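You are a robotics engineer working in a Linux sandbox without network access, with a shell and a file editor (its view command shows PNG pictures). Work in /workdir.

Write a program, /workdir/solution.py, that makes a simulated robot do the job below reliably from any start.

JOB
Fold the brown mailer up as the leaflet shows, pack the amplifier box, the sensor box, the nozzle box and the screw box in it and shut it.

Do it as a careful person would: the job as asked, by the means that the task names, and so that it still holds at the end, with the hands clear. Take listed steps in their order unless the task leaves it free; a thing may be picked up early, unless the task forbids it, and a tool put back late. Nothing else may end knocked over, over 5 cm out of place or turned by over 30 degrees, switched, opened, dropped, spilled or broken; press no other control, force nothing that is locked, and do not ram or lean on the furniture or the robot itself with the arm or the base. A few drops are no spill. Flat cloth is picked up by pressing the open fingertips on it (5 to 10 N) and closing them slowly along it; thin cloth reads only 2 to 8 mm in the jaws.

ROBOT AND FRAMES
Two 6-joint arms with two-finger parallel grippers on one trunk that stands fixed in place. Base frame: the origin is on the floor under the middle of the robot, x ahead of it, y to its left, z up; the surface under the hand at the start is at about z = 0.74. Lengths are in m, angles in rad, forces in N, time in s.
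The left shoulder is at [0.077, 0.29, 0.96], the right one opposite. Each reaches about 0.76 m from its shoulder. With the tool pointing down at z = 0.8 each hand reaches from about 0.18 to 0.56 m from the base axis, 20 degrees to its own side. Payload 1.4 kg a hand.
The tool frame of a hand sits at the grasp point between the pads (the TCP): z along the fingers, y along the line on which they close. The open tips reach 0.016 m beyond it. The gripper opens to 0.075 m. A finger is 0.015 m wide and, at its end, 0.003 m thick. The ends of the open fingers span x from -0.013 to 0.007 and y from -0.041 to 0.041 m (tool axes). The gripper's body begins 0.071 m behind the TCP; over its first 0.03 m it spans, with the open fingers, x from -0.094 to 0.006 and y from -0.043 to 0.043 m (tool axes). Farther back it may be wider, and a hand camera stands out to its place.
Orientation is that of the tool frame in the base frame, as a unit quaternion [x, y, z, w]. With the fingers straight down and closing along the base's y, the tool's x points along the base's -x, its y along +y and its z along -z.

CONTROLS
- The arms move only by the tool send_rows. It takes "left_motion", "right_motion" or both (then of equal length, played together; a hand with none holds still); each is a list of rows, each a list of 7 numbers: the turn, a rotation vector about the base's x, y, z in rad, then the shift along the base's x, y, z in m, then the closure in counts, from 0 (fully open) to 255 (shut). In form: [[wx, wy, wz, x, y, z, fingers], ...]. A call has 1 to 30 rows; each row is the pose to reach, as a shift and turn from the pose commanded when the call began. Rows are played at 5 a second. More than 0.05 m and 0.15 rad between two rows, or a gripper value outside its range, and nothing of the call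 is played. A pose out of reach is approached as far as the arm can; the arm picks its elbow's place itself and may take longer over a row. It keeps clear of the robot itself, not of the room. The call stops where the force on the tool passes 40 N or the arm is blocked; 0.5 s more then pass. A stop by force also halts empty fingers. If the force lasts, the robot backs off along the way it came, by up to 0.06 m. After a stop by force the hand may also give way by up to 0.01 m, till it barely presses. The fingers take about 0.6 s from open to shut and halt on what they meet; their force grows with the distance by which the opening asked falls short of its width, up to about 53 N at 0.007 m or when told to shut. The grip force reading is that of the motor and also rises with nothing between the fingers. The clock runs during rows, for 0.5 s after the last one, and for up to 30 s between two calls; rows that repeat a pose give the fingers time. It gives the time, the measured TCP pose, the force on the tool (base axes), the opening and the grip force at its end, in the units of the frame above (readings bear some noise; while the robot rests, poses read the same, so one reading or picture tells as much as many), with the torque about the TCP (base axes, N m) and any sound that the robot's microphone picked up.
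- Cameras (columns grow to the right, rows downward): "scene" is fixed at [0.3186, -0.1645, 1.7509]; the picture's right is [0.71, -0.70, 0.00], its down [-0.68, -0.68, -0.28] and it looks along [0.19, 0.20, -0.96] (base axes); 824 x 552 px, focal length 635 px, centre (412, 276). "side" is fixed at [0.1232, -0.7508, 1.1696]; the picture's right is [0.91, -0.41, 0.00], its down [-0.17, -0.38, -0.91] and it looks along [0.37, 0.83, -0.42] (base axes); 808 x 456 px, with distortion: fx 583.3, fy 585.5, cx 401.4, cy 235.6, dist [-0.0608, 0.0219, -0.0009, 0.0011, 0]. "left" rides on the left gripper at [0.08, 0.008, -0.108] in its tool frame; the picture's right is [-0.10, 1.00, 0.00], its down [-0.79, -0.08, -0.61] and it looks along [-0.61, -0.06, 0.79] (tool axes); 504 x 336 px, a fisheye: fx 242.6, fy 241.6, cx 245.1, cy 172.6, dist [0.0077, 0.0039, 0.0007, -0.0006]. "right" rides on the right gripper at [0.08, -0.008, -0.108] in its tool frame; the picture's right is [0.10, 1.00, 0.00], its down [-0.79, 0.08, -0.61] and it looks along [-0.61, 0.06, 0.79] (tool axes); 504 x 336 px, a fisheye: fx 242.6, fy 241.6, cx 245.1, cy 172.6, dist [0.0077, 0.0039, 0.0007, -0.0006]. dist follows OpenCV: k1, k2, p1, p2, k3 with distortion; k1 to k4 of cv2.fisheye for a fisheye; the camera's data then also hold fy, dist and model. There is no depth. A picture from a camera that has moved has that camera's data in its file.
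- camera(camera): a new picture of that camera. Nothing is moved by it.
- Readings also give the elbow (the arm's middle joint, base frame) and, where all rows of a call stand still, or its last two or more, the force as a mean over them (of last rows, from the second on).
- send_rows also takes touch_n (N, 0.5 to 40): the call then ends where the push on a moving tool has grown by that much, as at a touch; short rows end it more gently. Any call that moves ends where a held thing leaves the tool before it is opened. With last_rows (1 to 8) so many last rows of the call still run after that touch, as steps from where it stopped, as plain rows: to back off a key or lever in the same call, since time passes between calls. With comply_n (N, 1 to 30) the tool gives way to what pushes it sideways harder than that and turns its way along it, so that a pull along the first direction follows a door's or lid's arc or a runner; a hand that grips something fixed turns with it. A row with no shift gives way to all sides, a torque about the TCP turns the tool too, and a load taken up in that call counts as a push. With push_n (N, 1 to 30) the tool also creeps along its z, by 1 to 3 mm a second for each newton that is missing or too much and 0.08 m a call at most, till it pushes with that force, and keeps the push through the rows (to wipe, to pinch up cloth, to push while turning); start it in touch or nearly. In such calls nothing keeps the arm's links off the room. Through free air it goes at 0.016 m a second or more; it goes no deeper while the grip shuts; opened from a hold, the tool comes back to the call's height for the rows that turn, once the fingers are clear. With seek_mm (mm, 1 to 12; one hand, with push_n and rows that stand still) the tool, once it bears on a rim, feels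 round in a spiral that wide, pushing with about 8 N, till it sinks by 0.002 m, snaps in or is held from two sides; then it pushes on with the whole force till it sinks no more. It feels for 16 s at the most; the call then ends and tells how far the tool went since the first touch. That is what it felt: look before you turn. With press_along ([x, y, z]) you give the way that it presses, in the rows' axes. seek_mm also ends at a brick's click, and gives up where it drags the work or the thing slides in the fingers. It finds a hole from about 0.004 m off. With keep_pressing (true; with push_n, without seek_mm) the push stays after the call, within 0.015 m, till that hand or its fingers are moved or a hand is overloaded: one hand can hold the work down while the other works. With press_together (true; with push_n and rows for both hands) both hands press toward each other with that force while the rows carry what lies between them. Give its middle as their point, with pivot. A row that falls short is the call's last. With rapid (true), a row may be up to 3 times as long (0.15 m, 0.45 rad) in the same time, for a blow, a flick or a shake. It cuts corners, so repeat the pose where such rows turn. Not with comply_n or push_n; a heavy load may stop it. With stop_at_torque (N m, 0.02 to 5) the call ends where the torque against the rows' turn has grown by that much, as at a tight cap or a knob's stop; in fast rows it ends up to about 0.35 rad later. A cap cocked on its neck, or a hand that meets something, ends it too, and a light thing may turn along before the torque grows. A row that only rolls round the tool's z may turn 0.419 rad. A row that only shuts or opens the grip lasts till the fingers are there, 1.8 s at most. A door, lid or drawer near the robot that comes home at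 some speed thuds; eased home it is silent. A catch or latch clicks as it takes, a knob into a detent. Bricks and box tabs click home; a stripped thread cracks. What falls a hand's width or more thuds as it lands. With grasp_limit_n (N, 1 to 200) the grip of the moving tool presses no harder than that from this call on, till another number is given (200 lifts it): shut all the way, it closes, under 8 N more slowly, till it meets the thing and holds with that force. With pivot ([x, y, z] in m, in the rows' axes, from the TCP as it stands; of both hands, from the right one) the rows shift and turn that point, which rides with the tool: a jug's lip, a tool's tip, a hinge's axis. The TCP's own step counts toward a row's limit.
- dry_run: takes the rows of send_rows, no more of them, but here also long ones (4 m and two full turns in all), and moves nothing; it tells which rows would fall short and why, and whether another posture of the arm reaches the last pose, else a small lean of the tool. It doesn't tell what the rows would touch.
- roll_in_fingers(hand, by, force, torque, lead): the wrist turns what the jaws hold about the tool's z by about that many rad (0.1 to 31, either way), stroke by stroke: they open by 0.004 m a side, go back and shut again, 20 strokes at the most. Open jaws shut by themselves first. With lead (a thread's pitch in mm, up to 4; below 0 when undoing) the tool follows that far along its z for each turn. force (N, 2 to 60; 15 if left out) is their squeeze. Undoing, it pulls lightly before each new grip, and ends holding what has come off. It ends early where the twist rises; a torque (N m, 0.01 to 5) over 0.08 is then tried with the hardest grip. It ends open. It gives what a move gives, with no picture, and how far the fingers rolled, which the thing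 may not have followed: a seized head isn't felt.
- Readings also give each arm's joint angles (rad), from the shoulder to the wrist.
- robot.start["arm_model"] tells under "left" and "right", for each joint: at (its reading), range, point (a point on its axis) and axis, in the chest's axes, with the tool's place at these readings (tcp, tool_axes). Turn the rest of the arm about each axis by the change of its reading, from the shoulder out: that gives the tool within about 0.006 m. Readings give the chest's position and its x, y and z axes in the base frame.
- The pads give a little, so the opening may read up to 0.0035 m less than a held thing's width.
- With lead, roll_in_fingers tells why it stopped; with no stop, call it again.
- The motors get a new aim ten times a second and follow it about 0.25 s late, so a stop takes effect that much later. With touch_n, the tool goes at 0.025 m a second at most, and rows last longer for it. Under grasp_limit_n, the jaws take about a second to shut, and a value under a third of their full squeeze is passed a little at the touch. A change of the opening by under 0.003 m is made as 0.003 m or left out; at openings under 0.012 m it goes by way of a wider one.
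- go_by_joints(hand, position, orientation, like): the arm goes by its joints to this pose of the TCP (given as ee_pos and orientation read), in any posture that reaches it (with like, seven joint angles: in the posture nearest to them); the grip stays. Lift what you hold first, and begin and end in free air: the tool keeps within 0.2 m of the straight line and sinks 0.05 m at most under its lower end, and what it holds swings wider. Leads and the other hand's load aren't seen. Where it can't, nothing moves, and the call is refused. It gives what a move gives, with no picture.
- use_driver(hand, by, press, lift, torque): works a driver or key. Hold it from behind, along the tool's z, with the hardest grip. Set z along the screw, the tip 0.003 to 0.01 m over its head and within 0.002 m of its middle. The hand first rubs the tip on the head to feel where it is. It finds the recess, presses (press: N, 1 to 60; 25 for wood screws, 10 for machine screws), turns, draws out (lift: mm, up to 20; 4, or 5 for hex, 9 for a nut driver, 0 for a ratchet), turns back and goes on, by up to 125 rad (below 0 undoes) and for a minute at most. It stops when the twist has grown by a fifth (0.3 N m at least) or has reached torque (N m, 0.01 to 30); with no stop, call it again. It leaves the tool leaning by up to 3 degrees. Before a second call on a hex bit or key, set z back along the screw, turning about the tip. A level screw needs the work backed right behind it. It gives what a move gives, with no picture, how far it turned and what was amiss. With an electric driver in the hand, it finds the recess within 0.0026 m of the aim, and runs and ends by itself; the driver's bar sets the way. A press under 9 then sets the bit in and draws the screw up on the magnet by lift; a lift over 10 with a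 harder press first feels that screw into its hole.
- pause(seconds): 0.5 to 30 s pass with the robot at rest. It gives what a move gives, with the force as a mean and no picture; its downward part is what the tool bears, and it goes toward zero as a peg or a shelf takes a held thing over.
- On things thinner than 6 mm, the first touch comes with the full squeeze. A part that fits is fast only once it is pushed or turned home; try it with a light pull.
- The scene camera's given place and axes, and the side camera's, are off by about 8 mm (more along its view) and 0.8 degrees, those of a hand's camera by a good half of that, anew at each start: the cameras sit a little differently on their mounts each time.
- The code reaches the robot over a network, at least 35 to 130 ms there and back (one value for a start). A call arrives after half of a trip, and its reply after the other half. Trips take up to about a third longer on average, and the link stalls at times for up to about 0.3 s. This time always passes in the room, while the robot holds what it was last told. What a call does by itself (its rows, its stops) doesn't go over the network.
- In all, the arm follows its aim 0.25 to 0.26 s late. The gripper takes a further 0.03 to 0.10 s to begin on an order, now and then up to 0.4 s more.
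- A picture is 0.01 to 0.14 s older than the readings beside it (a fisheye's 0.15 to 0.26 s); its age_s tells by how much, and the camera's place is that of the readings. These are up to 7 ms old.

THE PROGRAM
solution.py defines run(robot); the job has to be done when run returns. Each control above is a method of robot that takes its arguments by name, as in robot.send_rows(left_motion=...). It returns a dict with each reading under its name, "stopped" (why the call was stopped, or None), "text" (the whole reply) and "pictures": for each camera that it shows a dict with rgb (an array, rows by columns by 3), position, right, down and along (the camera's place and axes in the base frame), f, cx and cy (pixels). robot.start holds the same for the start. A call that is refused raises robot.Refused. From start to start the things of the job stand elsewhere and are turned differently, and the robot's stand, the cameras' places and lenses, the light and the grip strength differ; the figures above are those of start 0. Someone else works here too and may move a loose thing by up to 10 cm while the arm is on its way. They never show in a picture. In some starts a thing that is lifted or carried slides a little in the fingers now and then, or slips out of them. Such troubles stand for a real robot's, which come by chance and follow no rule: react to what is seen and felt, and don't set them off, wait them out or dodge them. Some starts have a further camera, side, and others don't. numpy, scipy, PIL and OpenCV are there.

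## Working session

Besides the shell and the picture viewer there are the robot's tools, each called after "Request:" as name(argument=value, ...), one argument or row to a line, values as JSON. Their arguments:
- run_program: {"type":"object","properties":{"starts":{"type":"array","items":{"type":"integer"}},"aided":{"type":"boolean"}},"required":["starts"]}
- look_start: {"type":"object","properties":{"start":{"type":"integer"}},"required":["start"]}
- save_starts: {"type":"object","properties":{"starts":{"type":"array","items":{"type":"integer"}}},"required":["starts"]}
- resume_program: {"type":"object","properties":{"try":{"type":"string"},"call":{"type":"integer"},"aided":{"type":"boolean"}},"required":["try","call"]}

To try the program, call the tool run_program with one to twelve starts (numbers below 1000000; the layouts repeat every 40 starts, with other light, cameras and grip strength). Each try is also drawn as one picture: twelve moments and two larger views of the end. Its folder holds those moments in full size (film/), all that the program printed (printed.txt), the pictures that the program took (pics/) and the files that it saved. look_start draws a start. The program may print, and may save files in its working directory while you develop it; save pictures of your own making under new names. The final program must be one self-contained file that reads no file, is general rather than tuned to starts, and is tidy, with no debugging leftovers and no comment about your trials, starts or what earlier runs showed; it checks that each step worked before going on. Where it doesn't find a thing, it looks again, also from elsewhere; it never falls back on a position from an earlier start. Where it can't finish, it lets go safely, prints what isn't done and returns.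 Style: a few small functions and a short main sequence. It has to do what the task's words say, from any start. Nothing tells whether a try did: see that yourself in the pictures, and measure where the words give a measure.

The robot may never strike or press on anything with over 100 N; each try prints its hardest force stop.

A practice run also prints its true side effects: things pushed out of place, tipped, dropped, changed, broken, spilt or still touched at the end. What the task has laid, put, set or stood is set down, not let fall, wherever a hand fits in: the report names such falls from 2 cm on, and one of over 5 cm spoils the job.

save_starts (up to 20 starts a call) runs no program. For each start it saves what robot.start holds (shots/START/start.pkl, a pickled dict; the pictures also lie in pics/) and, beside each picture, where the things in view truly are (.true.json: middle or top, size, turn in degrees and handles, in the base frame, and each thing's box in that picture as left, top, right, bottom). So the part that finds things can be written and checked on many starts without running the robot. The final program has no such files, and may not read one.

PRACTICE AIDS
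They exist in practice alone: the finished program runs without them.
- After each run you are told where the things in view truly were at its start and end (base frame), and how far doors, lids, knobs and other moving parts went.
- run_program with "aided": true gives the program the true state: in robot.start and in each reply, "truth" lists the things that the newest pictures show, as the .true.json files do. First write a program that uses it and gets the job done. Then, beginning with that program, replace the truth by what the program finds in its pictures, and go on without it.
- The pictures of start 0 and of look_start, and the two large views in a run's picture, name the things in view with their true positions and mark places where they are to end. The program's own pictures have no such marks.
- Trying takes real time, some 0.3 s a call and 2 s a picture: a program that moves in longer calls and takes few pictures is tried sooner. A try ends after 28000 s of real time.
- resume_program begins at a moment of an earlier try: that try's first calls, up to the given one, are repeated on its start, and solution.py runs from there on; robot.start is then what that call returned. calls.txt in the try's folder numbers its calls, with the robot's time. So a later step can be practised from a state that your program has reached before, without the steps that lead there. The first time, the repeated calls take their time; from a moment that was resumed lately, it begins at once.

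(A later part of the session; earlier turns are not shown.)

```bash
cd /workdir && wc -l src/*.py && cat mk.py && cat src/h_sides.py
```

```text
  114 src/a_math.py
  246 src/b_arm.py
  137 src/c_vision.py
  178 src/d_calib.py
  109 src/dev.py
   65 src/e_model.py
  230 src/f_look.py
  279 src/g_fold.py
  150 src/h_sides.py
  163 src/i_pack.py
  152 src/j_close.py
  157 src/k_main.py
 1980 total
# usage: mk.py exp.py [checkpoint.pkl ...]
import sys,glob,base64,zlib,pickle
s=''.join(open(f).read() for f in sorted(glob.glob('/workdir/src/[a-z]_*.py')))
open('/workdir/lib.py','w').write(s+open('/workdir/src/dev.py').read())
if len(sys.argv)>1:
    s+=open('/workdir/src/dev.py').read()
    if len(sys.argv)>2:
        bs=[open(f,'rb').read() for f in sys.argv[2:]]
        s+=f"CKPT={[base64.b64encode(zlib.compress(b)) for b in bs]!r}\n"; print('resume at call',[pickle.loads(b)['n'] for b in bs])
    s+=open(sys.argv[1]).read(); compile(s,'s','exec'); open('/workdir/solution.py','w').write(s)


# ---------------------------------------------------------------- ears and side walls, lid away from the robot

def astride(mailer, side, inward, forward):
    """The attitude of a hand that comes from one side, with its closing line across the side wall."""
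    return mailer.place[:3, :3] @ turn([-side * np.radians(inward), 0, 0]) @ attitude(0, forward, 0)


def aside(mailer, T, side, v=230, z=170):
    """A pose moved out to one side of the mailer and up."""
    u = apply(inverse(mailer.place), T[:3, 3])[0]
    return pose(T[:3, :3], apply(mailer.place, [u, side * v * MM, z * MM]))


def hold_floor(hands, mailer, arm, opening):
    """Press on the floor with spread fingers, which also keep the front and back wall from leaning in."""
    T = at(mailer.place, 0, 24 * arm.side, 4, -90 * arm.side, 40, -90 * arm.side)
    hands.travel({arm: [(aside(mailer, T, arm.side), SHUT), above(back_off(T, 60), 70), above(T, 25)]})
    hands.move({arm: [above(T, 18), opening, *landing(T), 15 * DOWN]}, speed=0.07)


def leave_floor(hands, mailer, arm):
    T = arm.goal
    hands.move({arm: [SLACK, above(T, 8), 0.02, above(back_off(T, 60), 70), aside(mailer, T, arm.side)]}, speed=0.15)


EAR_ARCS = {"front ear": [(-70, 90, 35, 90), (-30, 90, 35, 90), (15, 90, 35, 90), (60, 90, 38, 90), (95, 90, 42, 90),
                          (118, 90, 45, 85), (138, 90, 45, 80)],
            "back ear": [(-72, 0, 58, 90), (-30, 0, 58, 90), (15, 0, 58, 88), (60, 20, 56, 80), (95, 50, 54, 70),
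                         (118, 72, 52, 63), (136, 82, 49, 59)]}


def fold_ear(hands, mailer, arm, name):
    side, ear = arm.side, (name, arm.side)
    end = 1 if name == "back ear" else -1
    path = [touch(mailer.bent({ear: angle}), ear, (74 * end, 129 * side),
                  mailer.place[:3, :3] @ attitude(-yaw * side, lean, -toward * side), 2 * (angle > -50))
            for angle, yaw, lean, toward in EAR_ARCS[name]]
    first, last = shifted(path[0][0], along(mailer.place, 0.014 * end, 0.004 * side, 0)), path[3][0]
    hands.move({arm: [(aside(mailer, first, side, 210, 110), SHUT), aside(mailer, first, side, 170, 40), first]}, speed=0.15)
    hands.move({arm: path}, speed=0.08)
    hands.pause(15)
    hands.move({arm: [(path[-2][0], SLACK), path[-3][0], last]}, speed=0.06)
    hands.move({arm: [aside(mailer, last, side, 150, 45), aside(mailer, last, side, 200, 110)]}, speed=0.15)


def fold_ears(hands, mailer, arm):
    mailer, holder = Mailer(mailer.place, {"front": 82, "back": 82}), hands.other(arm)
    hold_floor(hands, mailer, holder, 0.071)
    for name in EAR_ARCS:
        fold_ear(hands, mailer, arm, name)
    leave_floor(hands, mailer, holder)


def right_walls(hands, mailer, arm):
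    """Push the front and the back wall up till their ears stand on the floor."""
    side = arm.side
    for wall, end, yaw, lean in (("front", -1, 90, 40), ("back", 1, 0, 68)):
        R = mailer.place[:3, :3] @ attitude(-yaw * side, lean, -90 * side)
        ready, near, home = (touch(mailer.bent({wall: angle}), wall, (90 * end, 76 * side), R, force)
                             for angle, force in ((45, 0), (75, 0), (94, 4)))
        first = shifted(ready[0], along(mailer.place, 0.005 * end, 0, 0.008))
        hands.move({arm: [(aside(mailer, first, side, 200, 110), SHUT), aside(mailer, first, side, 140, 50), first]}, speed=0.15)
        hands.move({arm: [near, home, home[0], (first, SLACK)]}, speed=0.05)
        hands.move({arm: [aside(mailer, first, side, 140, 50), aside(mailer, first, side, 200, 110)]}, speed=0.15)


def rolled(mailer, side, outer, bend):
    return mailer.bent({("outer", side): outer, ("top", side): bend / 2, ("inner", side): bend / 2})


def lift_path(mailer, side, top, squeeze):
    shapes = [rolled(mailer, side, a - min(0.3 * a, 8), 2 * min(0.3 * a, 8)) for a in (0, 4, 9, 15, 22, 30, 38, 46) if a <= top]
    return edge_lift(astride(mailer, side, 9, 16), side, shapes, ("inner", side), (-8, side * 214.5),
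                     mailer.point("floor", -8, side * 93, 1.5), squeeze, 0.045)


# The three creases' angles, how far from the last one the upper fingertip pushes, the opening,
# the hand's lean inward and forward, and the push.
HOOK = [(2, 0, 0, 66, 0, 52, 5, 0), (2, 0, 0, 40, 0, 54, 5, 0), (6, 0, 0, 18, 0, 56, 8, 0), (20, 3, 6, 18, 0, 58, 10, 2),
        (40, 5, 10, 18, 10, 58, 14, 2.5), (65, 5, 10, 18, 35, 58, 18, 3), (88, 8, 10, 18, 45, 58, 22, 4)]
TUCK = [(90, 25, 12, 18, 45, 56, 24, 8), (90, 50, 12, 18, 45, 48, 26, 8.5), (90, 75, 12, 18, 45, 35, 26, 9),
        (90, 95, 15, 19, 45, 22, 26, 9.5), (90, 92, 45, 24, 42, 8, 30, 5.5)]


def side_path(mailer, side, rows):
    path, inner = [], ("inner", side)
    for *angles, reach, opening, lean, forward, force in rows:
        shape = mailer.bent(dict(zip((("outer", side), ("top", side), inner), angles)))
        R = astride(mailer, side, lean, forward)
        tip = shape.point(inner, 0, side * (158 + reach))
        path.append((pose(R, tip + R[:, 1] * side * opening * MM / 2), opening * MM, force * shape.normal(inner)))
    return path


def tuck_side(hands, mailer, arm):
    """Roll the side flap over the ears. The other hand keeps the front and back wall out of its way."""
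    path = side_path(mailer, arm.side, HOOK + TUCK)
    first = shifted(path[0][0], along(mailer.place, 0, 0.012 * arm.side, 0))
    hands.travel({arm: [(above(first, 40), SHUT), above(first, 12)]})
    hands.move({arm: path[:-2]}, speed=0.07)
    for spread in (0.06, 0.065):
        hands.move({arm: [path[-3], *path[-3:]], hands.other(arm): [spread]}, speed=0.07)
        dbg(hands, 'tucked', (arm.name,))
        if tip_in(mailer, arm)[2] < 48:
            return
    raise Failed("the inner wall does not go in")


def seat_wall(hands, mailer, arm):
    """Pinch the double wall flat, press on it with the palm and loosen the grip, till its tabs click into the floor."""
    def hand(u, z, forward):
        return pose(astride(mailer, arm.side, 0, forward), apply(mailer.place, MM * np.array([u, 90 * arm.side, z])))

    home, force, clicks = hand(42, 15, 52), 15, hands.clicks
    hands.move({arm: [(hand(18, 32, 40), 0.042, SLACK), hand(42, 28, 52), hand(42, 19, 52)], hands.other(arm): [0.04]}, speed=0.05)
    arm.bearing = PALM
    hands.move({arm: [SHUT, SLACK, SLACK]})
    dbg(hands, 'pinched', (arm.name,))
    for loose in (0.01, 0.0115, 0.01, 0.013, 0.01):
        try:
            hands.move({arm: [SHUT, (home, force * DOWN), home, loose, home, home, home]})
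            force += np.clip(36 - np.linalg.norm(arm.force), -4, 8)
        except Stopped:
            force -= 4
        dbg(hands, 'pressed %.0f' % force, (arm.name,))
        if hands.clicks > clicks + 1:
            break
    hands.move({arm: [0.014, (hand(42, 20, 52), SLACK), 0.04, hand(10, 85, 40), aside(mailer, hand(0, 0, 30), arm.side)]})
    arm.bearing = FINGERTIPS


def roll_side(hands, mailer, arm, clicks):
    """Fold one side wall, unless its tabs have been heard since there were so many clicks."""
    if hands.clicks > clicks:
        return
    side, holder, seen, mailer = arm.side, hands.other(arm), mailer.angles, Mailer(mailer.place)
    hold_floor(hands, mailer, holder, 0.04)
    hands.move({holder: [along(mailer.place, 0, 4 * side, -17)]})
    if seen["outer", side] < 28:
        if seen["inner", -side] < 45:
            right_walls(hands, mailer, arm)
        for top, squeeze in ((38, 9.5), (46, 9)):
            follow(hands, {arm: lift_path(mailer, side, top, squeeze)})
        dbg(hands, 'lifted', (arm.name,))
    tuck_side(hands, mailer, arm)
    seat_wall(hands, mailer, arm)
    leave_floor(hands, mailer, holder)
    check(hands.clicks > clicks, "the tabs have not clicked in")
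```

```bash
cd /workdir && cat src/f_look.py && cat src/k_main.py
```

```text
# ---------------------------------------------------------------- finding things

SIZES = {"amplifier": (84, 36), "sensor": (56, 38), "nozzle": (72, 28), "screw": (46, 34)}
COLOURS = {"amplifier": (175, 172, 168), "nozzle": (190, 155, 55), "screw": (50, 110, 65), "sensor": (45, 80, 145)}
GREY, BROWN, LABEL, PRINT = (118, 122, 128), (115, 88, 60), (190, 188, 184), (150, 148, 145)
BOX_HEIGHT = 0.018
TABLE_SIZE = np.array([0.445, 0.85])
SQUARE = np.array([(1, 1), (1, -1), (-1, -1), (-1, 1)]) / 2


def box_picture(name, ground, yaw, foot, cell):
    """How a box looks in a plan of its top, in which its foot appears shifted."""
    size = MM * np.array(SIZES[name])
    half = int((np.linalg.norm(size) / 2 + 0.004) / cell)
    picture = np.full((4 * (2 * half + 1),) * 2 + (3,), ground, np.uint8)
    top, label, text = (SQUARE * size * share @ turn([0, 0, yaw])[:2, :2].T for share in (1, 0.84, (0.7, 0.58)))
    for corners, colour in ((np.r_[top, top + foot], 0.65 * np.array(COLOURS[name])), (top, COLOURS[name]),
                            (label, LABEL), (text, PRINT)):
        hull = cv2.convexHull(np.int32(16 * (4 * (corners[:, ::-1] / cell + half) + 1.5)))
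        cv2.fillConvexPoly(picture, hull, tuple(map(float, colour)), shift=4)
    return cv2.resize(picture, None, fx=0.25, fy=0.25, interpolation=cv2.INTER_AREA).astype(np.float32)


def tints(rgb):
    """Brightness and two colour differences, on a scale on which the light only adds a constant."""
    return np.log(cv2.GaussianBlur(rgb, (0, 0), 0.7) + 8) @ np.float32([[0.3, 0.7, -0.6], [0.3, 0, 1.2], [0.3, -0.7, -0.6]])


def match_box(view, name, ground, low, high, cell, yaws):
    """The pose in a rectangle of the table at which the picture looks most like a box, and how much so."""
    xs, ys = (np.arange(a - 0.05, b + 0.05, cell) for a, b in zip(low, high))
    plan = tints(view.plan(view.rgb, xs, ys, TABLE + BOX_HEIGHT).astype(np.float32))
    sight = view.T[:3, 3] - np.r_[np.add(low, high) / 2, TABLE]
    best = -1, None
    for yaw in yaws:
        picture = box_picture(name, ground, yaw, BOX_HEIGHT * sight[:2] / sight[2], cell)
        near = cv2.dilate(np.uint8((picture != ground).any(2)), np.ones((2 * round(0.004 / cell) + 1,) * 2))
        scores = cv2.matchTemplate(plan, tints(picture), cv2.TM_CCOEFF_NORMED, mask=near if ground == BROWN else None)
        _, score, _, (j, i) = cv2.minMaxLoc(np.nan_to_num(scores, posinf=0))
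        if score > best[0]:
            best = score, flat(xs[i + len(picture) // 2], ys[j + len(picture) // 2], yaw)
    return best


def find_box(view, name, low, high, ground=GREY):
    """A box's pose and how well it is seen."""
    _, box = match_box(view, name, ground, low, high, 0.003, np.radians(np.arange(0, 180, 10)))
    return match_box(view, name, ground, box[:2, 3] - 0.005, box[:2, 3] + 0.005, MM,
                     yaw_of(box) + np.radians(np.arange(-12, 13, 1.5)))


def rises(grey):
    """How much a plan's brightness rises at each of its rows."""
    rise = np.clip(np.log(grey[4:] + 4) - np.log(grey[:-4] + 4), -0.5, 0.5)
    return np.pad((rise * (grey[4:] * grey[:-4] > 0)).mean(1), 2)


def find_table(grey, view, blank):
    """The table's part before the leaflet, as its near right and its far left corner."""
    cell, (x, y) = 0.002, blank[:2, 3]
    deep, wide = np.int32(np.round(TABLE_SIZE / cell))
    xs = x + np.arange(-0.3, TABLE_SIZE[0], cell)
    edge, foot = (rises(view.plan(grey, xs, y + np.arange(-half, half, cell))) for half in (0.38, 0.15))
    near = xs[np.argmax(edge[:-deep] + 0.3 * foot[deep:])]
    ys = y + np.arange(-0.6, 0.6, cell)
    sides = rises(view.plan(grey, near + np.arange(0.03, 0.55, cell), ys).T)
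    right = ys[np.argmax(sides[:-wide] - sides[wide:])]
    return np.array([near, right]), np.array([near, right]) + TABLE_SIZE


def work_places(table, blank):
    """Where the mailer is folded: first with its lid to one side, then with it away from the robot."""
    (near, right), (_, left) = table
    side = np.sign(blank[1, 0])
    y = np.clip([-0.06 * side, 0], right + 0.25, left - 0.25)
    return flat(np.clip(near + 0.19, 0.39, 0.44), y[0], side * np.pi / 2), flat(max(0.39, near + 0.1), y[1], 0)


def cover(view, solids, zoom=1):
    """The pixels that these convex solids hide."""
    mask = np.zeros(np.multiply(view.grey.shape, zoom), np.uint8)
    pixels = np.int32(16 * np.clip(zoom * view.project(np.concatenate(solids)) - 0.5, -5000, 5000))
    for corners in np.split(pixels, np.cumsum([len(solid) for solid in solids])[:-1]):
        cv2.fillConvexPoly(mask, cv2.convexHull(corners), 1, shift=4)
    return mask


def filled(card):
    """Count what is enclosed by card as card."""
    outlines, _ = cv2.findContours(np.uint8(card > 0), cv2.RETR_EXTERNAL, cv2.CHAIN_APPROX_SIMPLE)
    inside = cv2.drawContours(np.zeros(card.shape, np.uint8), outlines, -1, 1, cv2.FILLED)
    return np.where(cv2.erode(inside, np.ones((5, 5))), 1, card)


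def fit_mailer(view, card, expected, first):
    """Shift, turn and bend the expected mailer till it covers the card in the picture and nothing else.
    Returns how well it does so, and the mailer."""
    ears = [name for name in PANELS if "ear" in name[0]]
    names = ["back", "lid"] + ears
    names += [name for name in PANELS if name not in names and name != "floor"]
    if expected.angles["inner", 1] == expected.angles["inner", -1] == 90:
        names = ["back", "lid", "flap", ("wing", 1), ("wing", -1)]
    cost = np.array([1, 1, 2] + [0.3 if name in ears else {"lid": 1.5, "back": 10}.get(name, 4) for name in names])
    moves = list(np.eye(len(cost)))
    moves.insert(5, moves[3] - moves[4])
    card = cv2.resize(card, None, fx=2, fy=2)

    def shape(x):
        return Mailer(expected.place @ pose(turn([0, 0, x[2] / 150]), [x[0] * MM, x[1] * MM, 0]),
                      expected.angles | {name: expected.angles[name] + by for name, by in zip(names, x[3:])})

    def score(x):
        solids = shape(x).solids()
        if min(solid[:, 2].min() for solid in solids) < TABLE - 0.0015:
            return -np.inf
        mask = cover(view, solids, 2)
        return cv2.mean(card, mask)[0] * cv2.countNonZero(mask) / 4 - cost @ np.abs(x)

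    x = np.zeros(len(cost))
    best = score(x)
    for count, steps in (first, (10, (12, 6, 3, 1.5)), (None, (6, 3, 1.5, 0.7))):
        for step in steps:
            before = -np.inf
            while best > before + 3:
                before = best
                for move, by in product(moves[:count], (step, -step)):
                    while (new := score(x + by * move)) > best:
                        x, best = x + by * move, new
    return best, shape(x)


def search_mailer(view, card, place, shapes):
    """The best fit among these shapes and the share of the card that it explains. The search widens as
    long as that share is small. The first shape is the likeliest."""
    far, area, fits = (64, 32, 16, 8, 4, 2), max(1.0, card[card > 0].sum()), []
    searches = [(0, (6, (4, 2)), 0.95), (0, (3, far), 0.95), (0, (2, far[:4]), 0.88)]
    for yaw, first, enough in searches + [(yaw, (3, far), 0.88) for yaw in (40, -40, 80, -80)]:
        for angles in shapes:
            score, mailer = fit_mailer(view, card, Mailer(turned(place, yaw), angles), first)
            fits.append((score / area + 0.005 * (angles is shapes[0]), mailer))
        share, mailer = max(fits, key=lambda fit: fit[0])
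        if share > enough:
            break
    return share, mailer


def card_between(view, table, card):
    """For each pixel 1 where it is as brown as card and -1 where it is as grey as the table."""
    return np.float32(np.clip(4 * (view.brown - (table + card) / 2) / (card - table), -1, 1))


class Eye:
    """The calibrated scene camera, and what it has learnt of the room from its first picture."""

    def __init__(self, hands, view, blank):
        self.hands, self.T = hands, view.T
        self.table = low, high = find_table(view.grey * self.free(view), view, blank)
        self.places = work_places(self.table, blank)
        corners = (low + high + [0.2, 0]) / 2 + SQUARE * (high - low + [0.17, -0.03])
        top = cover(view, [np.c_[corners, np.full(4, TABLE)]]) > 0
        card = cover(view, Mailer(blank).solids())
        self.brown = np.median(view.brown[top & (card == 0)]), np.median(view.brown[card > 0])
        self.dark = np.where(top, -1.0, 0.5) * np.median(view.grey[card > 0])
        drawings = np.uint8(self.card(view) > -0.3) > cv2.dilate(card, np.ones((7, 7)))
        self.plain = 1 - cv2.dilate(np.uint8(drawings), np.ones((3, 3)))

    def free(self, view):
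        return 1 - cover(view, [solid for arm in self.hands.both for solid in arm.solids()])

    def card(self, view):
        return np.float32(np.clip((view.grey - self.dark) / 15, -1, card_between(view, *self.brown)))

    def view(self, arm=None):
        if arm:
            self.hands.pause()
            return View(self.hands.picture(arm.name), arm.true_pose() @ arm.lens)
        return View(self.hands.picture("scene"), self.T)

    def side_look(self, arm, place):
        """A slanting view from a hand's camera, and where it shows card against the table."""
        T = pose(attitude(-90 * arm.side, 27, -90 * arm.side), place[:3, 3] + [0, 0.17 * arm.side, 0.185])
        self.hands.travel({arm: [(T, OPEN)]})
        view = self.view(arm)
        park(self.hands, arm)
        low, high = self.table
        top = cover(view, [np.array(list(product(*np.linspace(low + 0.01, high - 0.01, 12).T, [TABLE])))]) > 0
        top &= view.grey > 0.35 * np.median(view.grey[top])
        table = np.median(view.brown[top])
        return view, top * card_between(view, table, max(table + 0.08, np.percentile(view.brown[top], 97)))

    def mailer(self, place, *shapes, from_side=False):
        """The mailer as it lies now, sought from this place. The hands' cameras look for it if the
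        scene camera fails, or if the lid's height matters and cannot be told from above."""
        for arm in (None, *self.hands.both):
            if arm:
                view, card = self.side_look(arm, place)
            else:
                view = self.view()
                card = self.card(view) * self.plain * self.free(view)
            share, mailer = search_mailer(view, filled(card), place, shapes)
            dbg_look(self, view, card, place, shapes, share, mailer, arm)
            if share > 0.78 and (arm or not from_side or mailer.angles["lid"] < -5):
                return mailer
        raise Failed("the mailer does not look as it should")

    def boxes(self, names):
        """Where these boxes are on the table. The hands' cameras look for what the scene camera misses."""
        found, (low, high) = {}, self.table
        for arm in (None, *self.hands.both):
            if arm:
                self.hands.travel({arm: [pose(attitude(0, 5, 0), [0.42, 0.25 * arm.side, 1.0])]})
            view = self.view(arm)
            if arm:
                park(self.hands, arm)
            matches = {name: find_box(view, name, low, high + [0.1, 0]) for name in SIZES.keys() - found.keys()}
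            for name, (score, box) in sorted(matches.items(), key=lambda match: -match[1][0]):
                print('   box', name, '%.2f' % score, box[:2, 3] / MM)
                if score > 0.6 and all(gap(box, other)[0] > 0.025 for other in found.values()):
                    found[name] = box
            if found.keys() >= set(names):
                break
        return {name: found[name] for name in names if name in found}

    def packed(self, mailer, name):
        middle, reach = mailer.place[:2, 3], np.array([0.035, 0.065])
        score, box = find_box(self.view(), name, middle - reach, middle + reach, BROWN)
        print('   packed', name, '%.2f' % score, apply(inverse(mailer.place), box[:3, 3]) / MM)
        return score > 0.62


# ---------------------------------------------------------------- the job

def pair(name, degrees):
    return {(name, side): degrees for side in (1, -1)}


def ears(side, front=90, back=90):
    return {("front ear", side): front, ("back ear", side): back}


def side_wall(side, outer=90, top=90, inner=90):
    return {("outer", side): outer, ("top", side): top, ("inner", side): inner}


FLAT = {}
BACK_UP = {"back": 95, "lid": -23} | pair("back ear", -44)
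WALLS_UP = BACK_UP | {"front": 97} | pair("front ear", -44)
EARS_IN = {"front": 90, "back": 90, "lid": -22} | ears(1) | ears(-1)
OPEN_BOX = EARS_IN | side_wall(1) | side_wall(-1)
WINGS_IN = OPEN_BOX | pair("wing", 90)


def work(hands, eye, mailer, step, arguments, shapes, from_side=False, tolerance=28):
    """Do a step till the mailer is seen in the first of these shapes. The others are those
    that it may have if the step fails; the last is the one that it had before."""
    folded = [name for name, angle in shapes[0].items() if angle - shapes[-1].get(name, 0) > 30]
    for _ in range(4):
        done = attempt(hands, step, mailer, *arguments)
        mailer = eye.mailer(mailer.place, *shapes, from_side=from_side)
        if done and all(mailer.angles[name] > shapes[0][name] - tolerance for name in folded):
            return mailer
    raise Failed("it does not stay folded")


def make_room(hands, eye, mailer):
    """Set aside the boxes that lie where the mailer is folded."""
    zones, moved = busy_zones(mailer.place, *eye.places), set()
    for _ in range(12):
        boxes = eye.boxes(SLOTS)
        check(len(boxes) == len(SLOTS), "not all boxes were found")
        names = [name for name in in_the_way(hands, zones, boxes) if name not in moved or room(zones, boxes[name][:2, 3]) < 0]
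        if not names:
            return eye.mailer(mailer.place, FLAT)
        name, box = names[0], boxes[names[0]]
        for_other_hand = eye.places[1][0, 3] + 0.03, -0.08 * np.sign(box[1, 3])
        if set_aside(hands, eye, name, box, parking_places(eye, zones, name, boxes) + [for_other_hand]):
            moved.add(name)
    raise Failed("the boxes are still in the way")


def lay_sideways(hands, eye, mailer):
    """Drag the blank to its first work place, turning it by 50 degrees at a time."""
    place = eye.places[0]
    for _ in range(12):
        if np.less(gap(mailer.place, place), [0.018, 0.08]).all():
            return mailer
        goal = between(mailer.place, place, min(1, np.radians(50) / (gap(mailer.place, place)[1] + 1e-9)))
        attempt(hands, stroke, mailer.place, goal, eye.table[0][0] + 0.02)
        mailer = eye.mailer(between(mailer.place, goal, 0.66), FLAT)
    raise Failed("the blank does not follow the fingers")


def lay_upright(hands, eye, mailer, shape):
    """Carry the mailer to its second work place, unless it lies there."""
    place = eye.places[1]
    for _ in range(4):
        if np.less(gap(mailer.place, place), [0.03, 0.2]).all():
            return mailer
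        done = attempt(hands, carry, mailer, place, lid_and_front_hand(hands, mailer)[0])
        mailer = eye.mailer(place if done else mailer.place, shape)
    raise Failed("the mailer could not be carried")


def raise_back(hands, eye, mailer):
    return work(hands, eye, mailer, fold_back, [], [BACK_UP, {"back": 35, "lid": 10}, FLAT])


def raise_front(hands, eye, mailer):
    shapes = [WALLS_UP, BACK_UP | {"front": 40}, BACK_UP]
    mailer = work(hands, eye, mailer, start_front, [], shapes[1:], tolerance=17)
    return work(hands, eye, mailer, fold_front, [], shapes)


def turn_ears_in(hands, eye, mailer):
    before = WALLS_UP | {"front": 82, "back": 82}
    mailer = lay_upright(hands, eye, mailer, WALLS_UP)
    for arm in hands.both:
        shapes = [before | ears(arm.side, *angles) for angles in product((90, -44), repeat=2)]
        mailer, before = work(hands, eye, mailer, fold_ears, [arm], shapes), shapes[0]
    return mailer


def roll_sides(hands, eye, mailer):
    before = EARS_IN
    for arm in (hands.right, hands.left):
        mailer = lay_upright(hands, eye, mailer, before)
        shapes = [before | side_wall(arm.side, *angles) for angles in ((90, 90, 90), (45, 45, 20), (12, 4, 12))]
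        mailer, before = work(hands, eye, mailer, roll_side, [arm, hands.clicks], shapes), shapes[0]
    return mailer


def pack_box(hands, eye, mailer, name):
    put = False
    for _ in range(5):
        box = eye.boxes([name]).get(name)
        check(put or box is not None, f"the {name} box was not found")
        if box is None or within(rectangle(mailer.place, -54, 54, 90), box[:2, 3]) > 0:
            return mailer
        put = stow(hands, eye, mailer, name, box)
        mailer = eye.mailer(mailer.place, OPEN_BOX, OPEN_BOX | {"lid": 5})
        if eye.packed(mailer, name):
            return mailer
    raise Failed(f"the {name} box could not be put in")


def pack(hands, eye, mailer):
    mailer = lay_upright(hands, eye, mailer, OPEN_BOX)
    for name in SLOTS:
        mailer = pack_box(hands, eye, mailer, name)
    return mailer


def turn_wings_in(hands, eye, mailer):
    before = OPEN_BOX
    for arm in (hands.right, hands.left):
        shapes = [before | {("wing", arm.side): angle} for angle in (90, 0)]
        mailer, before = work(hands, eye, mailer, fold_wing, [arm], shapes, tolerance=16), shapes[0]
    return mailer


def shut(hands, eye, mailer):
    shapes = [WINGS_IN | {"lid": lid, "flap": flap} for lid, flap in ((90, 90), (77, 99), (48, 58), (15, 58), (-20, 58), (-22, 0))]
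    mailer = work(hands, eye, mailer, shut_lid, [hands.left], shapes, from_side=True, tolerance=22)
    return work(hands, eye, mailer, press_lid, [hands.left], shapes, from_side=True, tolerance=5)


STEPS = {"making room": make_room, "turning the blank": lay_sideways, "the back wall": raise_back,
         "the front wall": raise_front, "the ears": turn_ears_in, "the side walls": roll_sides,
         "packing the boxes": pack, "the lid's wings": turn_wings_in, "shutting the lid": shut}


def run(robot):
    hands, undone = Hands(robot), dict(STEPS)
    try:
        view, blank = calibrate(hands)
        eye, mailer = Eye(hands, view, blank), Mailer(blank)
        for name, step in STEPS.items():
            mailer = step(hands, eye, mailer)
            del undone[name]
        print("The mailer is folded, packed and shut.")
    except Failed as trouble:
        with suppress(Failed):
            draw_back(hands)
            park(hands)
        print(f"Gave up: {trouble}. Not done: {', '.join(undone)}.")
```

```bash
cd /workdir && cat src/a_math.py src/b_arm.py src/e_model.py
```

```text
"""Fold a roll-end mailer with two arms, pack four small boxes in it and shut it.

Poses are 4x4 matrices. A hand's pose is that of the point between its fingertips.
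The mailer's frame lies under the middle of its floor: u toward the lid, v to the left, z up.
"""
import re
from contextlib import suppress
from functools import lru_cache, reduce
from itertools import islice, product

import cv2
import numpy as np
from scipy.ndimage import map_coordinates
from scipy.optimize import least_squares
from scipy.spatial.transform import Rotation

TABLE = 0.74
CARD = 0.003
TIP = 0.016
MM = 0.001
OPEN, SHUT = 0.075, 0.0
SIDES = {"left": 1, "right": -1}


class Failed(Exception):
    """A step could not be done."""


class Stopped(Failed):
    """A move ended before its goal."""


class OutOfReach(Stopped):
    """The arm could not follow its path."""


def check(condition, trouble):
    if not condition:
        raise Failed(trouble)


# ---------------------------------------------------------------- geometry

def unit(v):
    return np.asarray(v, float) / np.linalg.norm(v)


def turn(w):
    return cv2.Rodrigues(np.asarray(w, float))[0]


def turn_of(R):
    return Rotation.from_matrix(R).as_rotvec()


def pose(R=np.eye(3), p=(0, 0, 0)):
    T = np.eye(4)
    T[:3, :3], T[:3, 3] = R, p
    return T


def inverse(T):
    return pose(T[:3, :3].T, -T[:3, :3].T @ T[:3, 3])


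def apply(T, points):
    return np.asarray(points, float) @ T[:3, :3].T + T[:3, 3]


def shifted(T, by):
    return pose(T[:3, :3], T[:3, 3] + by)


def flat(x, y, yaw):
    """The pose of a thing that lies on the table."""
    return pose(turn([0, 0, yaw]), [x, y, TABLE])


def yaw_of(T):
    return np.arctan2(T[1, 0], T[0, 0])


def wrap(angle, period=2 * np.pi):
    return (angle + period / 2) % period - period / 2


def about(point, axis, angle):
    R = turn(unit(axis) * angle)
    return pose(R, point - R @ np.asarray(point, float))


def between(A, B, t):
    R = turn(t * turn_of(B[:3, :3] @ A[:3, :3].T)) @ A[:3, :3]
    return pose(R, A[:3, 3] + t * (B[:3, 3] - A[:3, 3]))


def gap(A, B):
    """Distance and angle between two poses."""
    return np.linalg.norm(B[:3, 3] - A[:3, 3]), np.linalg.norm(turn_of(B[:3, :3] @ A[:3, :3].T))


def square(R):
    u, _, v = np.linalg.svd(np.asarray(R, float))
    return u @ v


def attitude(yaw=0, lean=0, toward=0):
    """Fingers down with the camera on the robot's side, turned by yaw, then leant so that
    they point toward the given bearing. All in degrees."""
    yaw, lean, toward = np.radians([yaw, lean, toward])
    down = np.diag([-1.0, 1, -1])
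    return turn(lean * np.array([np.sin(toward), -np.cos(toward), 0])) @ turn([0, 0, yaw]) @ down


# ---------------------------------------------------------------- arms

JOINTS = [0, 1, 3, 4, 5, 6]
ELBOW, LEAST_BEND = 2, 0.38
STIFFNESS = np.array([78.0, 75, 65, 11, 11, 10])
SLACK = np.zeros(3)
OUT_OF_REACH = "out of reach"
TO_TIP = pose(p=[0, 0, TIP])
FINGERTIPS, PALM = np.zeros(3), MM * np.array([6, 0, -87])
CUBE = np.array(list(product((-1, 1), repeat=3)))
HAND = [MM * np.array([(x, side * y, z) for x, y, z in corners for side in (1, -1)]) for corners in (
    [(-10, 45, 4), (10, 45, 4), (-105, 55, -65), (15, 55, -65), (-105, 55, -130), (15, 55, -130)],
    [(0, 28, -105), (108, 28, -105), (0, 28, -165), (108, 28, -165)],
    [(x, 60, z) for x in (-125, 35) for z in (-120, -225)])]


class Arm:
    """One arm: its kinematics, what is known of its errors, and what it was last told."""

    def __init__(self, name, start):
        model, chest = start["arm_model"][name], np.array(start["chest position"])
        self.name, self.side = name, SIDES[name]
        self.home = np.array(model["at"])[JOINTS]
        self.limits = np.array(model["range"])[JOINTS]
        self.limits[ELBOW, 0] = LEAST_BEND
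        self.points = np.array(model["point"])[JOINTS] + chest
        self.axes = np.array([unit(model["axis"][j]) for j in JOINTS])
        self.tool = pose(square(np.transpose(model["tool_axes"])), model["tcp"] + chest) @ TO_TIP
        self.offset, self.base = np.zeros(6), np.eye(4)
        self.friction = np.radians([0.2, 0.78, 0.45, 0.4, 0.45, 0.35])
        self.mount = self.lens = None
        self.lost, self.lapsed, self.bearing = True, False, FINGERTIPS
        self.read(start)
        self.opening = self.width
        self.rebase()

    def read(self, reply):
        n = self.name
        self.reading = pose(Rotation.from_quat(reply[n + "_orientation"]).as_matrix(),
                            reply[n + "_ee_pos"]) @ TO_TIP
        self.joints = self.invert(self.reading, np.array(reply[n + "_joint angles"])[JOINTS], -np.inf, np.inf)[0]
        self.width, self.grip = reply[n + "_gripper_width"], reply[n + "_finger_force"]
        self.force = np.array(reply.get(n + "_mean force", reply[n + "_force"]))

    def rebase(self):
        """Take the place where the arm is for the one it was told to go to."""
        self.aim, self.lead, self.push = self.reading, np.zeros(6), SLACK
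        self.goal_joints = self.joints + self.offset
        self.goal = self.true_pose()

    def state(self):
        return self.goal, self.opening, self.push

    def chain(self, q):
        """The tips' pose, and each joint's axis and a point on it."""
        R, t, axes, points = np.eye(3), np.zeros(3), [], []
        for axis, point, angle in zip(self.axes, self.points, q - self.home):
            axes.append(R @ axis)
            points.append(R @ point + t)
            r = turn(axis * angle)
            t, R = t + R @ (point - r @ point), R @ r
        return pose(R, t) @ self.tool, np.array(axes), np.array(points)

    def forward(self, q):
        return self.base @ self.chain(q)[0]

    def true_pose(self):
        return self.forward(self.joints + self.offset)

    def solids(self):
        """Convex bodies that hold the arm as it stands."""
        tips, _, points = self.chain(self.joints + self.offset)
        joints = points[1:5, None] + 0.045 * CUBE
        links = [np.r_[a, b] for a, b in zip(joints, joints[1:])]
        return [apply(self.base, solid) for solid in links + [apply(tips, part) for part in HAND]]

    def solve(self, T, *seeds):
        """Joint angles for a true pose, and by how much they miss it."""
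        low, high = (self.limits + self.offset[:, None] + [0.02, -0.02]).T
        best = None, np.inf
        for q in seeds or (self.goal_joints, self.home):
            if best[1] > MM:
                found = self.invert(inverse(self.base) @ T, q, low, high)
                best = found if found[1] < 0.8 * best[1] else best
        return best

    def invert(self, T, q, low, high):
        for _ in range(40):
            now, axes, points = self.chain(q)
            error = np.r_[T[:3, 3] - now[:3, 3], 0.1 * turn_of(T[:3, :3] @ now[:3, :3].T)]
            if np.linalg.norm(error) < 5e-5:
                break
            J = np.r_[np.cross(axes, now[:3, 3] - points).T, 0.1 * axes.T]
            for _ in range(2):
                step = J.T @ np.linalg.solve(J @ J.T + 2e-5 * np.eye(6), error)
                J = J * ~(((q <= low) & (step < 0)) | ((q >= high) & (step > 0)))
            new = np.clip(q + step * min(1, 0.4 / (np.abs(step).max() + 1e-9)), low, high)
            if np.abs(new - q).max() < 1e-4:
                break
            q = new
        return q, np.linalg.norm(error)

    def order(self, q, push=SLACK):
        """The pose to command so that the soft joints come to q and the tips push as asked."""
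        self.lead = np.clip(self.lead + 3 * (q - self.goal_joints), -self.friction, self.friction)
        self.goal_joints, self.push = q, push
        tips, axes, points = self.chain(q)
        told = q - self.offset + self.lead + np.cross(axes, apply(tips, self.bearing) - points) @ push / STIFFNESS
        return self.chain(np.clip(told, *(self.limits + [0.004, -0.004]).T))[0]


def row_between(start, T, opening):
    shift = (T @ inverse(TO_TIP))[:3, 3] - (start @ inverse(TO_TIP))[:3, 3]
    counts = np.clip(255 * (1 - opening / OPEN), 0, 255)
    return [*map(float, turn_of(T[:3, :3] @ start[:3, :3].T)), *map(float, shift), float(counts)]


class Hands:
    """Moves both arms along paths of true poses."""

    def __init__(self, robot):
        self.robot = robot
        self.left, self.right = (Arm(name, robot.start) for name in SIDES)
        self.both = self.left, self.right
        self.clicks = 0

    def other(self, arm):
        return self.right if arm is self.left else self.left

    def call(self, control, **arguments):
        try:
            reply = getattr(self.robot, control)(**arguments)
        except self.robot.Refused as refusal:
            raise Failed(str(refusal)) from refusal
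        for arm in self.both:
            arm.read(reply)
        self.clicks += reply["text"].count("click")
        return reply

    def pause(self, seconds=0.5):
        self.call("pause", seconds=seconds)

    def picture(self, name):
        return self.robot.camera(camera=name)["pictures"][name]

    def jump(self, arm, T):
        """Go to a pose by the joints; this also makes the commanded pose known."""
        q, _ = arm.solve(T)
        aim = arm.order(q)
        tcp = aim @ inverse(TO_TIP)
        reply = self.call("go_by_joints", hand=arm.name, position=tcp[:3, 3].tolist(),
                          orientation=Rotation.from_matrix(tcp[:3, :3]).as_quat().tolist(),
                          like=np.insert(q - arm.offset, 2, 0).tolist())
        arm.aim, arm.goal, arm.lost = aim, T, bool(reply["stopped"])
        if arm.lost:
            arm.rebase()
            raise Stopped(reply["stopped"])

    def travel(self, paths, speed=0.2, **options):
        """Move briskly through free air, by the joints where the straight way is barred.
        An arm whose commanded pose was lost at a stop gets it anew."""
        ends = {arm: reduce(waypoint, path, arm.state()) for arm, path in paths.items()}
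        try:
            self.move(paths, speed=speed, spin=0.7, **options)
        except OutOfReach:
            for arm, (T, _, _) in ends.items():
                self.jump(arm, T)
            self.move({arm: [end] for arm, end in ends.items()}, **options)
        for arm in paths:
            if arm.lost:
                self.jump(arm, arm.goal)

    def move(self, paths, speed=0.12, spin=0.55, **options):
        """paths maps arms to lists of waypoints. A waypoint is a pose, an opening, a push, or a
        tuple of such; what it leaves out stays. The arms pass their waypoints together."""
        steps = {arm: [] for arm in paths}
        last = {arm: arm.state() for arm in paths}
        for i in range(max(map(len, paths.values()))):
            ahead, count = {}, 1
            for arm, path in paths.items():
                ahead[arm] = waypoint(last[arm], path[i]) if i < len(path) else last[arm]
                (A, a, f), (B, b, g) = last[arm], ahead[arm]
                distance, angle = gap(A, B)
                count = max(count, 5 * distance / speed, 5 * angle / spin, abs(b - a) / 0.02,
                            np.linalg.norm(g - f) / 4)
            count = int(np.ceil(count - 1e-6))
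            for arm in paths:
                (A, a, f), (B, b, g) = last[arm], ahead[arm]
                steps[arm] += [(between(A, B, t), a + (b - a) * t, f + (g - f) * t)
                               for t in np.arange(1, count + 1) / count]
            last = ahead
        self.play(steps, **options)

    def play(self, steps, carrying=False, **options):
        """Send the steps as rows. An idle arm that lost its push at a stop gets it back."""
        rows = [{arm: (arm.order(arm.solve(T)[0], push), opening) for arm, (T, opening, push) in zip(steps, step)}
                for step in zip(*steps.values())]
        for arm in steps:
            arm.goal, arm.lapsed = steps[arm][-1][0], False
        while rows:
            held = {arm: (arm.order(arm.goal_joints, arm.push), arm.opening) for arm in self.both if arm.lapsed}
            rows = [held | row for row in rows]
            rows = short_rows([{arm: (arm.aim, arm.opening) for arm in rows[0]}] + rows)
            batch = rows[:30]
            reply = self.call("send_rows", **options, **{
                arm.name + "_motion": [row_between(arm.aim, *row[arm]) for row in batch] for arm in batch[0]})
            stopped, short = reply["stopped"], reply["text"].partition(OUT_OF_REACH)[2]
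            row = re.search(r"row (\d+)", stopped or short)
            done = min(int(row[1]), len(batch)) if row else len(batch)
            for arm, (aim, opening) in batch[done - 1].items():
                arm.aim, arm.opening, arm.lapsed = aim, opening, False
            for arm in self.both:
                if stopped or f"{arm.name} hand {OUT_OF_REACH}" in reply["text"]:
                    arm.aim, arm.lost, arm.lapsed = arm.reading, True, arm not in steps and arm.push.any()
            if shortfall(short) > 0.015 or stopped and (carrying or "left the tool" not in stopped):
                for arm in steps:
                    if arm.aim is arm.reading:
                        arm.rebase()
                    else:
                        arm.goal = arm.true_pose()
                raise Stopped(stopped) if stopped else OutOfReach("a pose is out of reach")
            rows = rows[done:] or rows[-1:] * bool(stopped)


def shortfall(text):
    miss = re.search(r"short by ([\d.]+) m and ([\d.]+) rad", text)
    return float(miss[1]) + 0.1 * float(miss[2]) if miss else np.inf if text else 0


def short_rows(rows):
    """The rows after the first, with more put in where the steps are too long."""
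    out = []
    for last, row in zip(rows, rows[1:]):
        parts = max(int(np.ceil(max(d / 0.042, a / 0.14, 1e-6))) for d, a in (gap(last[arm][0], row[arm][0]) for arm in row))
        out += [{arm: (between(last[arm][0], T, k / parts), opening) for arm, (T, opening) in row.items()}
                for k in range(1, parts + 1)]
    return out


def waypoint(last, item):
    state = list(last)
    for part in item if isinstance(item, tuple) else (item,):
        state[(1, 2, 0)[np.ndim(part)]] = part
    return tuple(state)


# ---------------------------------------------------------------- the mailer's panels

def mirrored(half):
    return half + [(u, -v) for u, v in reversed(half)]


def panel_table():
    """Each panel's parent, a point of its crease, its outward direction and its outline, in mm."""
    panels = {
        "floor": (None, (0, 0), (1, 0), mirrored([(-54, 93.2), (54, 93.2)])),
        "front": ("floor", (-54, 0), (-1, 0), mirrored([(-101.5, 0.1), (-104, 6.5), (-111.7, 9.5), (-111.7, 90), (-54, 90)])),
        "back": ("floor", (54, 0), (1, 0), mirrored([(54, 90), (112, 90)])),
        "lid": ("back", (112, 0), (1, 0), mirrored([(112, 82), (217, 82)])),
        "flap": ("lid", (217, 0), (1, 0), mirrored([(217, 78.5), (250, 78.5), (263.5, 73), (270, 58)]))}
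    ear = [(57, 90), (57, 136), (61, 140.5), (94, 140.5), (108, 116), (110, 90)]
    for name, parent, hinge, outline in (
            ("front ear", "front", 90, [(-u, v) for u, v in ear]),
            ("back ear", "back", 90, ear),
            ("wing", "lid", 82, [(114.5, 82), (117, 94), (122, 104), (131, 114), (143, 123), (159, 132),
                                 (194, 132), (209.5, 84.5), (209.5, 82)]),
            ("outer", "floor", 93.2, [(-55.3, 93.2), (-55.3, 151.3), (55.3, 151.3), (55.3, 93.2)]),
            ("top", "outer", 151.3, [(-51.5, 151.3), (-51.5, 158.1), (51.5, 158.1), (51.5, 151.3)]),
            ("inner", "top", 158.1, [(-51.3, 158.1), (-48.8, 214.5), (48.8, 214.5), (51.3, 158.1)])):
        for side in (1, -1):
            panels[name, side] = (parent if parent in panels else (parent, side), (0, side * hinge), (0, side),
                                  [(u, side * v) for u, v in outline])
    return panels


PANELS = panel_table()
CORNERS = {name: MM * np.array([(u, v, z) for u, v in panel[3] for z in (0, 3)]) for name, panel in PANELS.items()}


@lru_cache(maxsize=1000)
def crease(name, degrees):
    _, point, (du, dv), _ = PANELS[name]
    return about(np.r_[point, 1.5] * MM, [dv, -du, 0], np.radians(degrees))


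class Mailer:
    """Where the mailer lies and how far each crease is bent, in degrees."""

    def __init__(self, place, angles=None):
        self.place, self.angles = place, {name: 0.0 for name in PANELS} | (angles or {})

    def bent(self, angles):
        return Mailer(self.place, self.angles | angles)

    def frame(self, name):
        """What takes a panel's points from where they lie in the flat blank to where they are."""
        parent = PANELS[name][0]
        return self.frame(parent) @ crease(name, self.angles[name]) if parent else self.place

    def solids(self):
        return [apply(self.frame(name), corners) for name, corners in CORNERS.items()]

    def point(self, name, u, v, z=0):
        return apply(self.frame(name), MM * np.array([u, v, z]))

    def outward(self, name):
        return self.frame(name)[:3, :2] @ PANELS[name][2]

    def normal(self, name):
        """The way a panel moves as it is folded."""
        return self.frame(name)[:3, 2]
```

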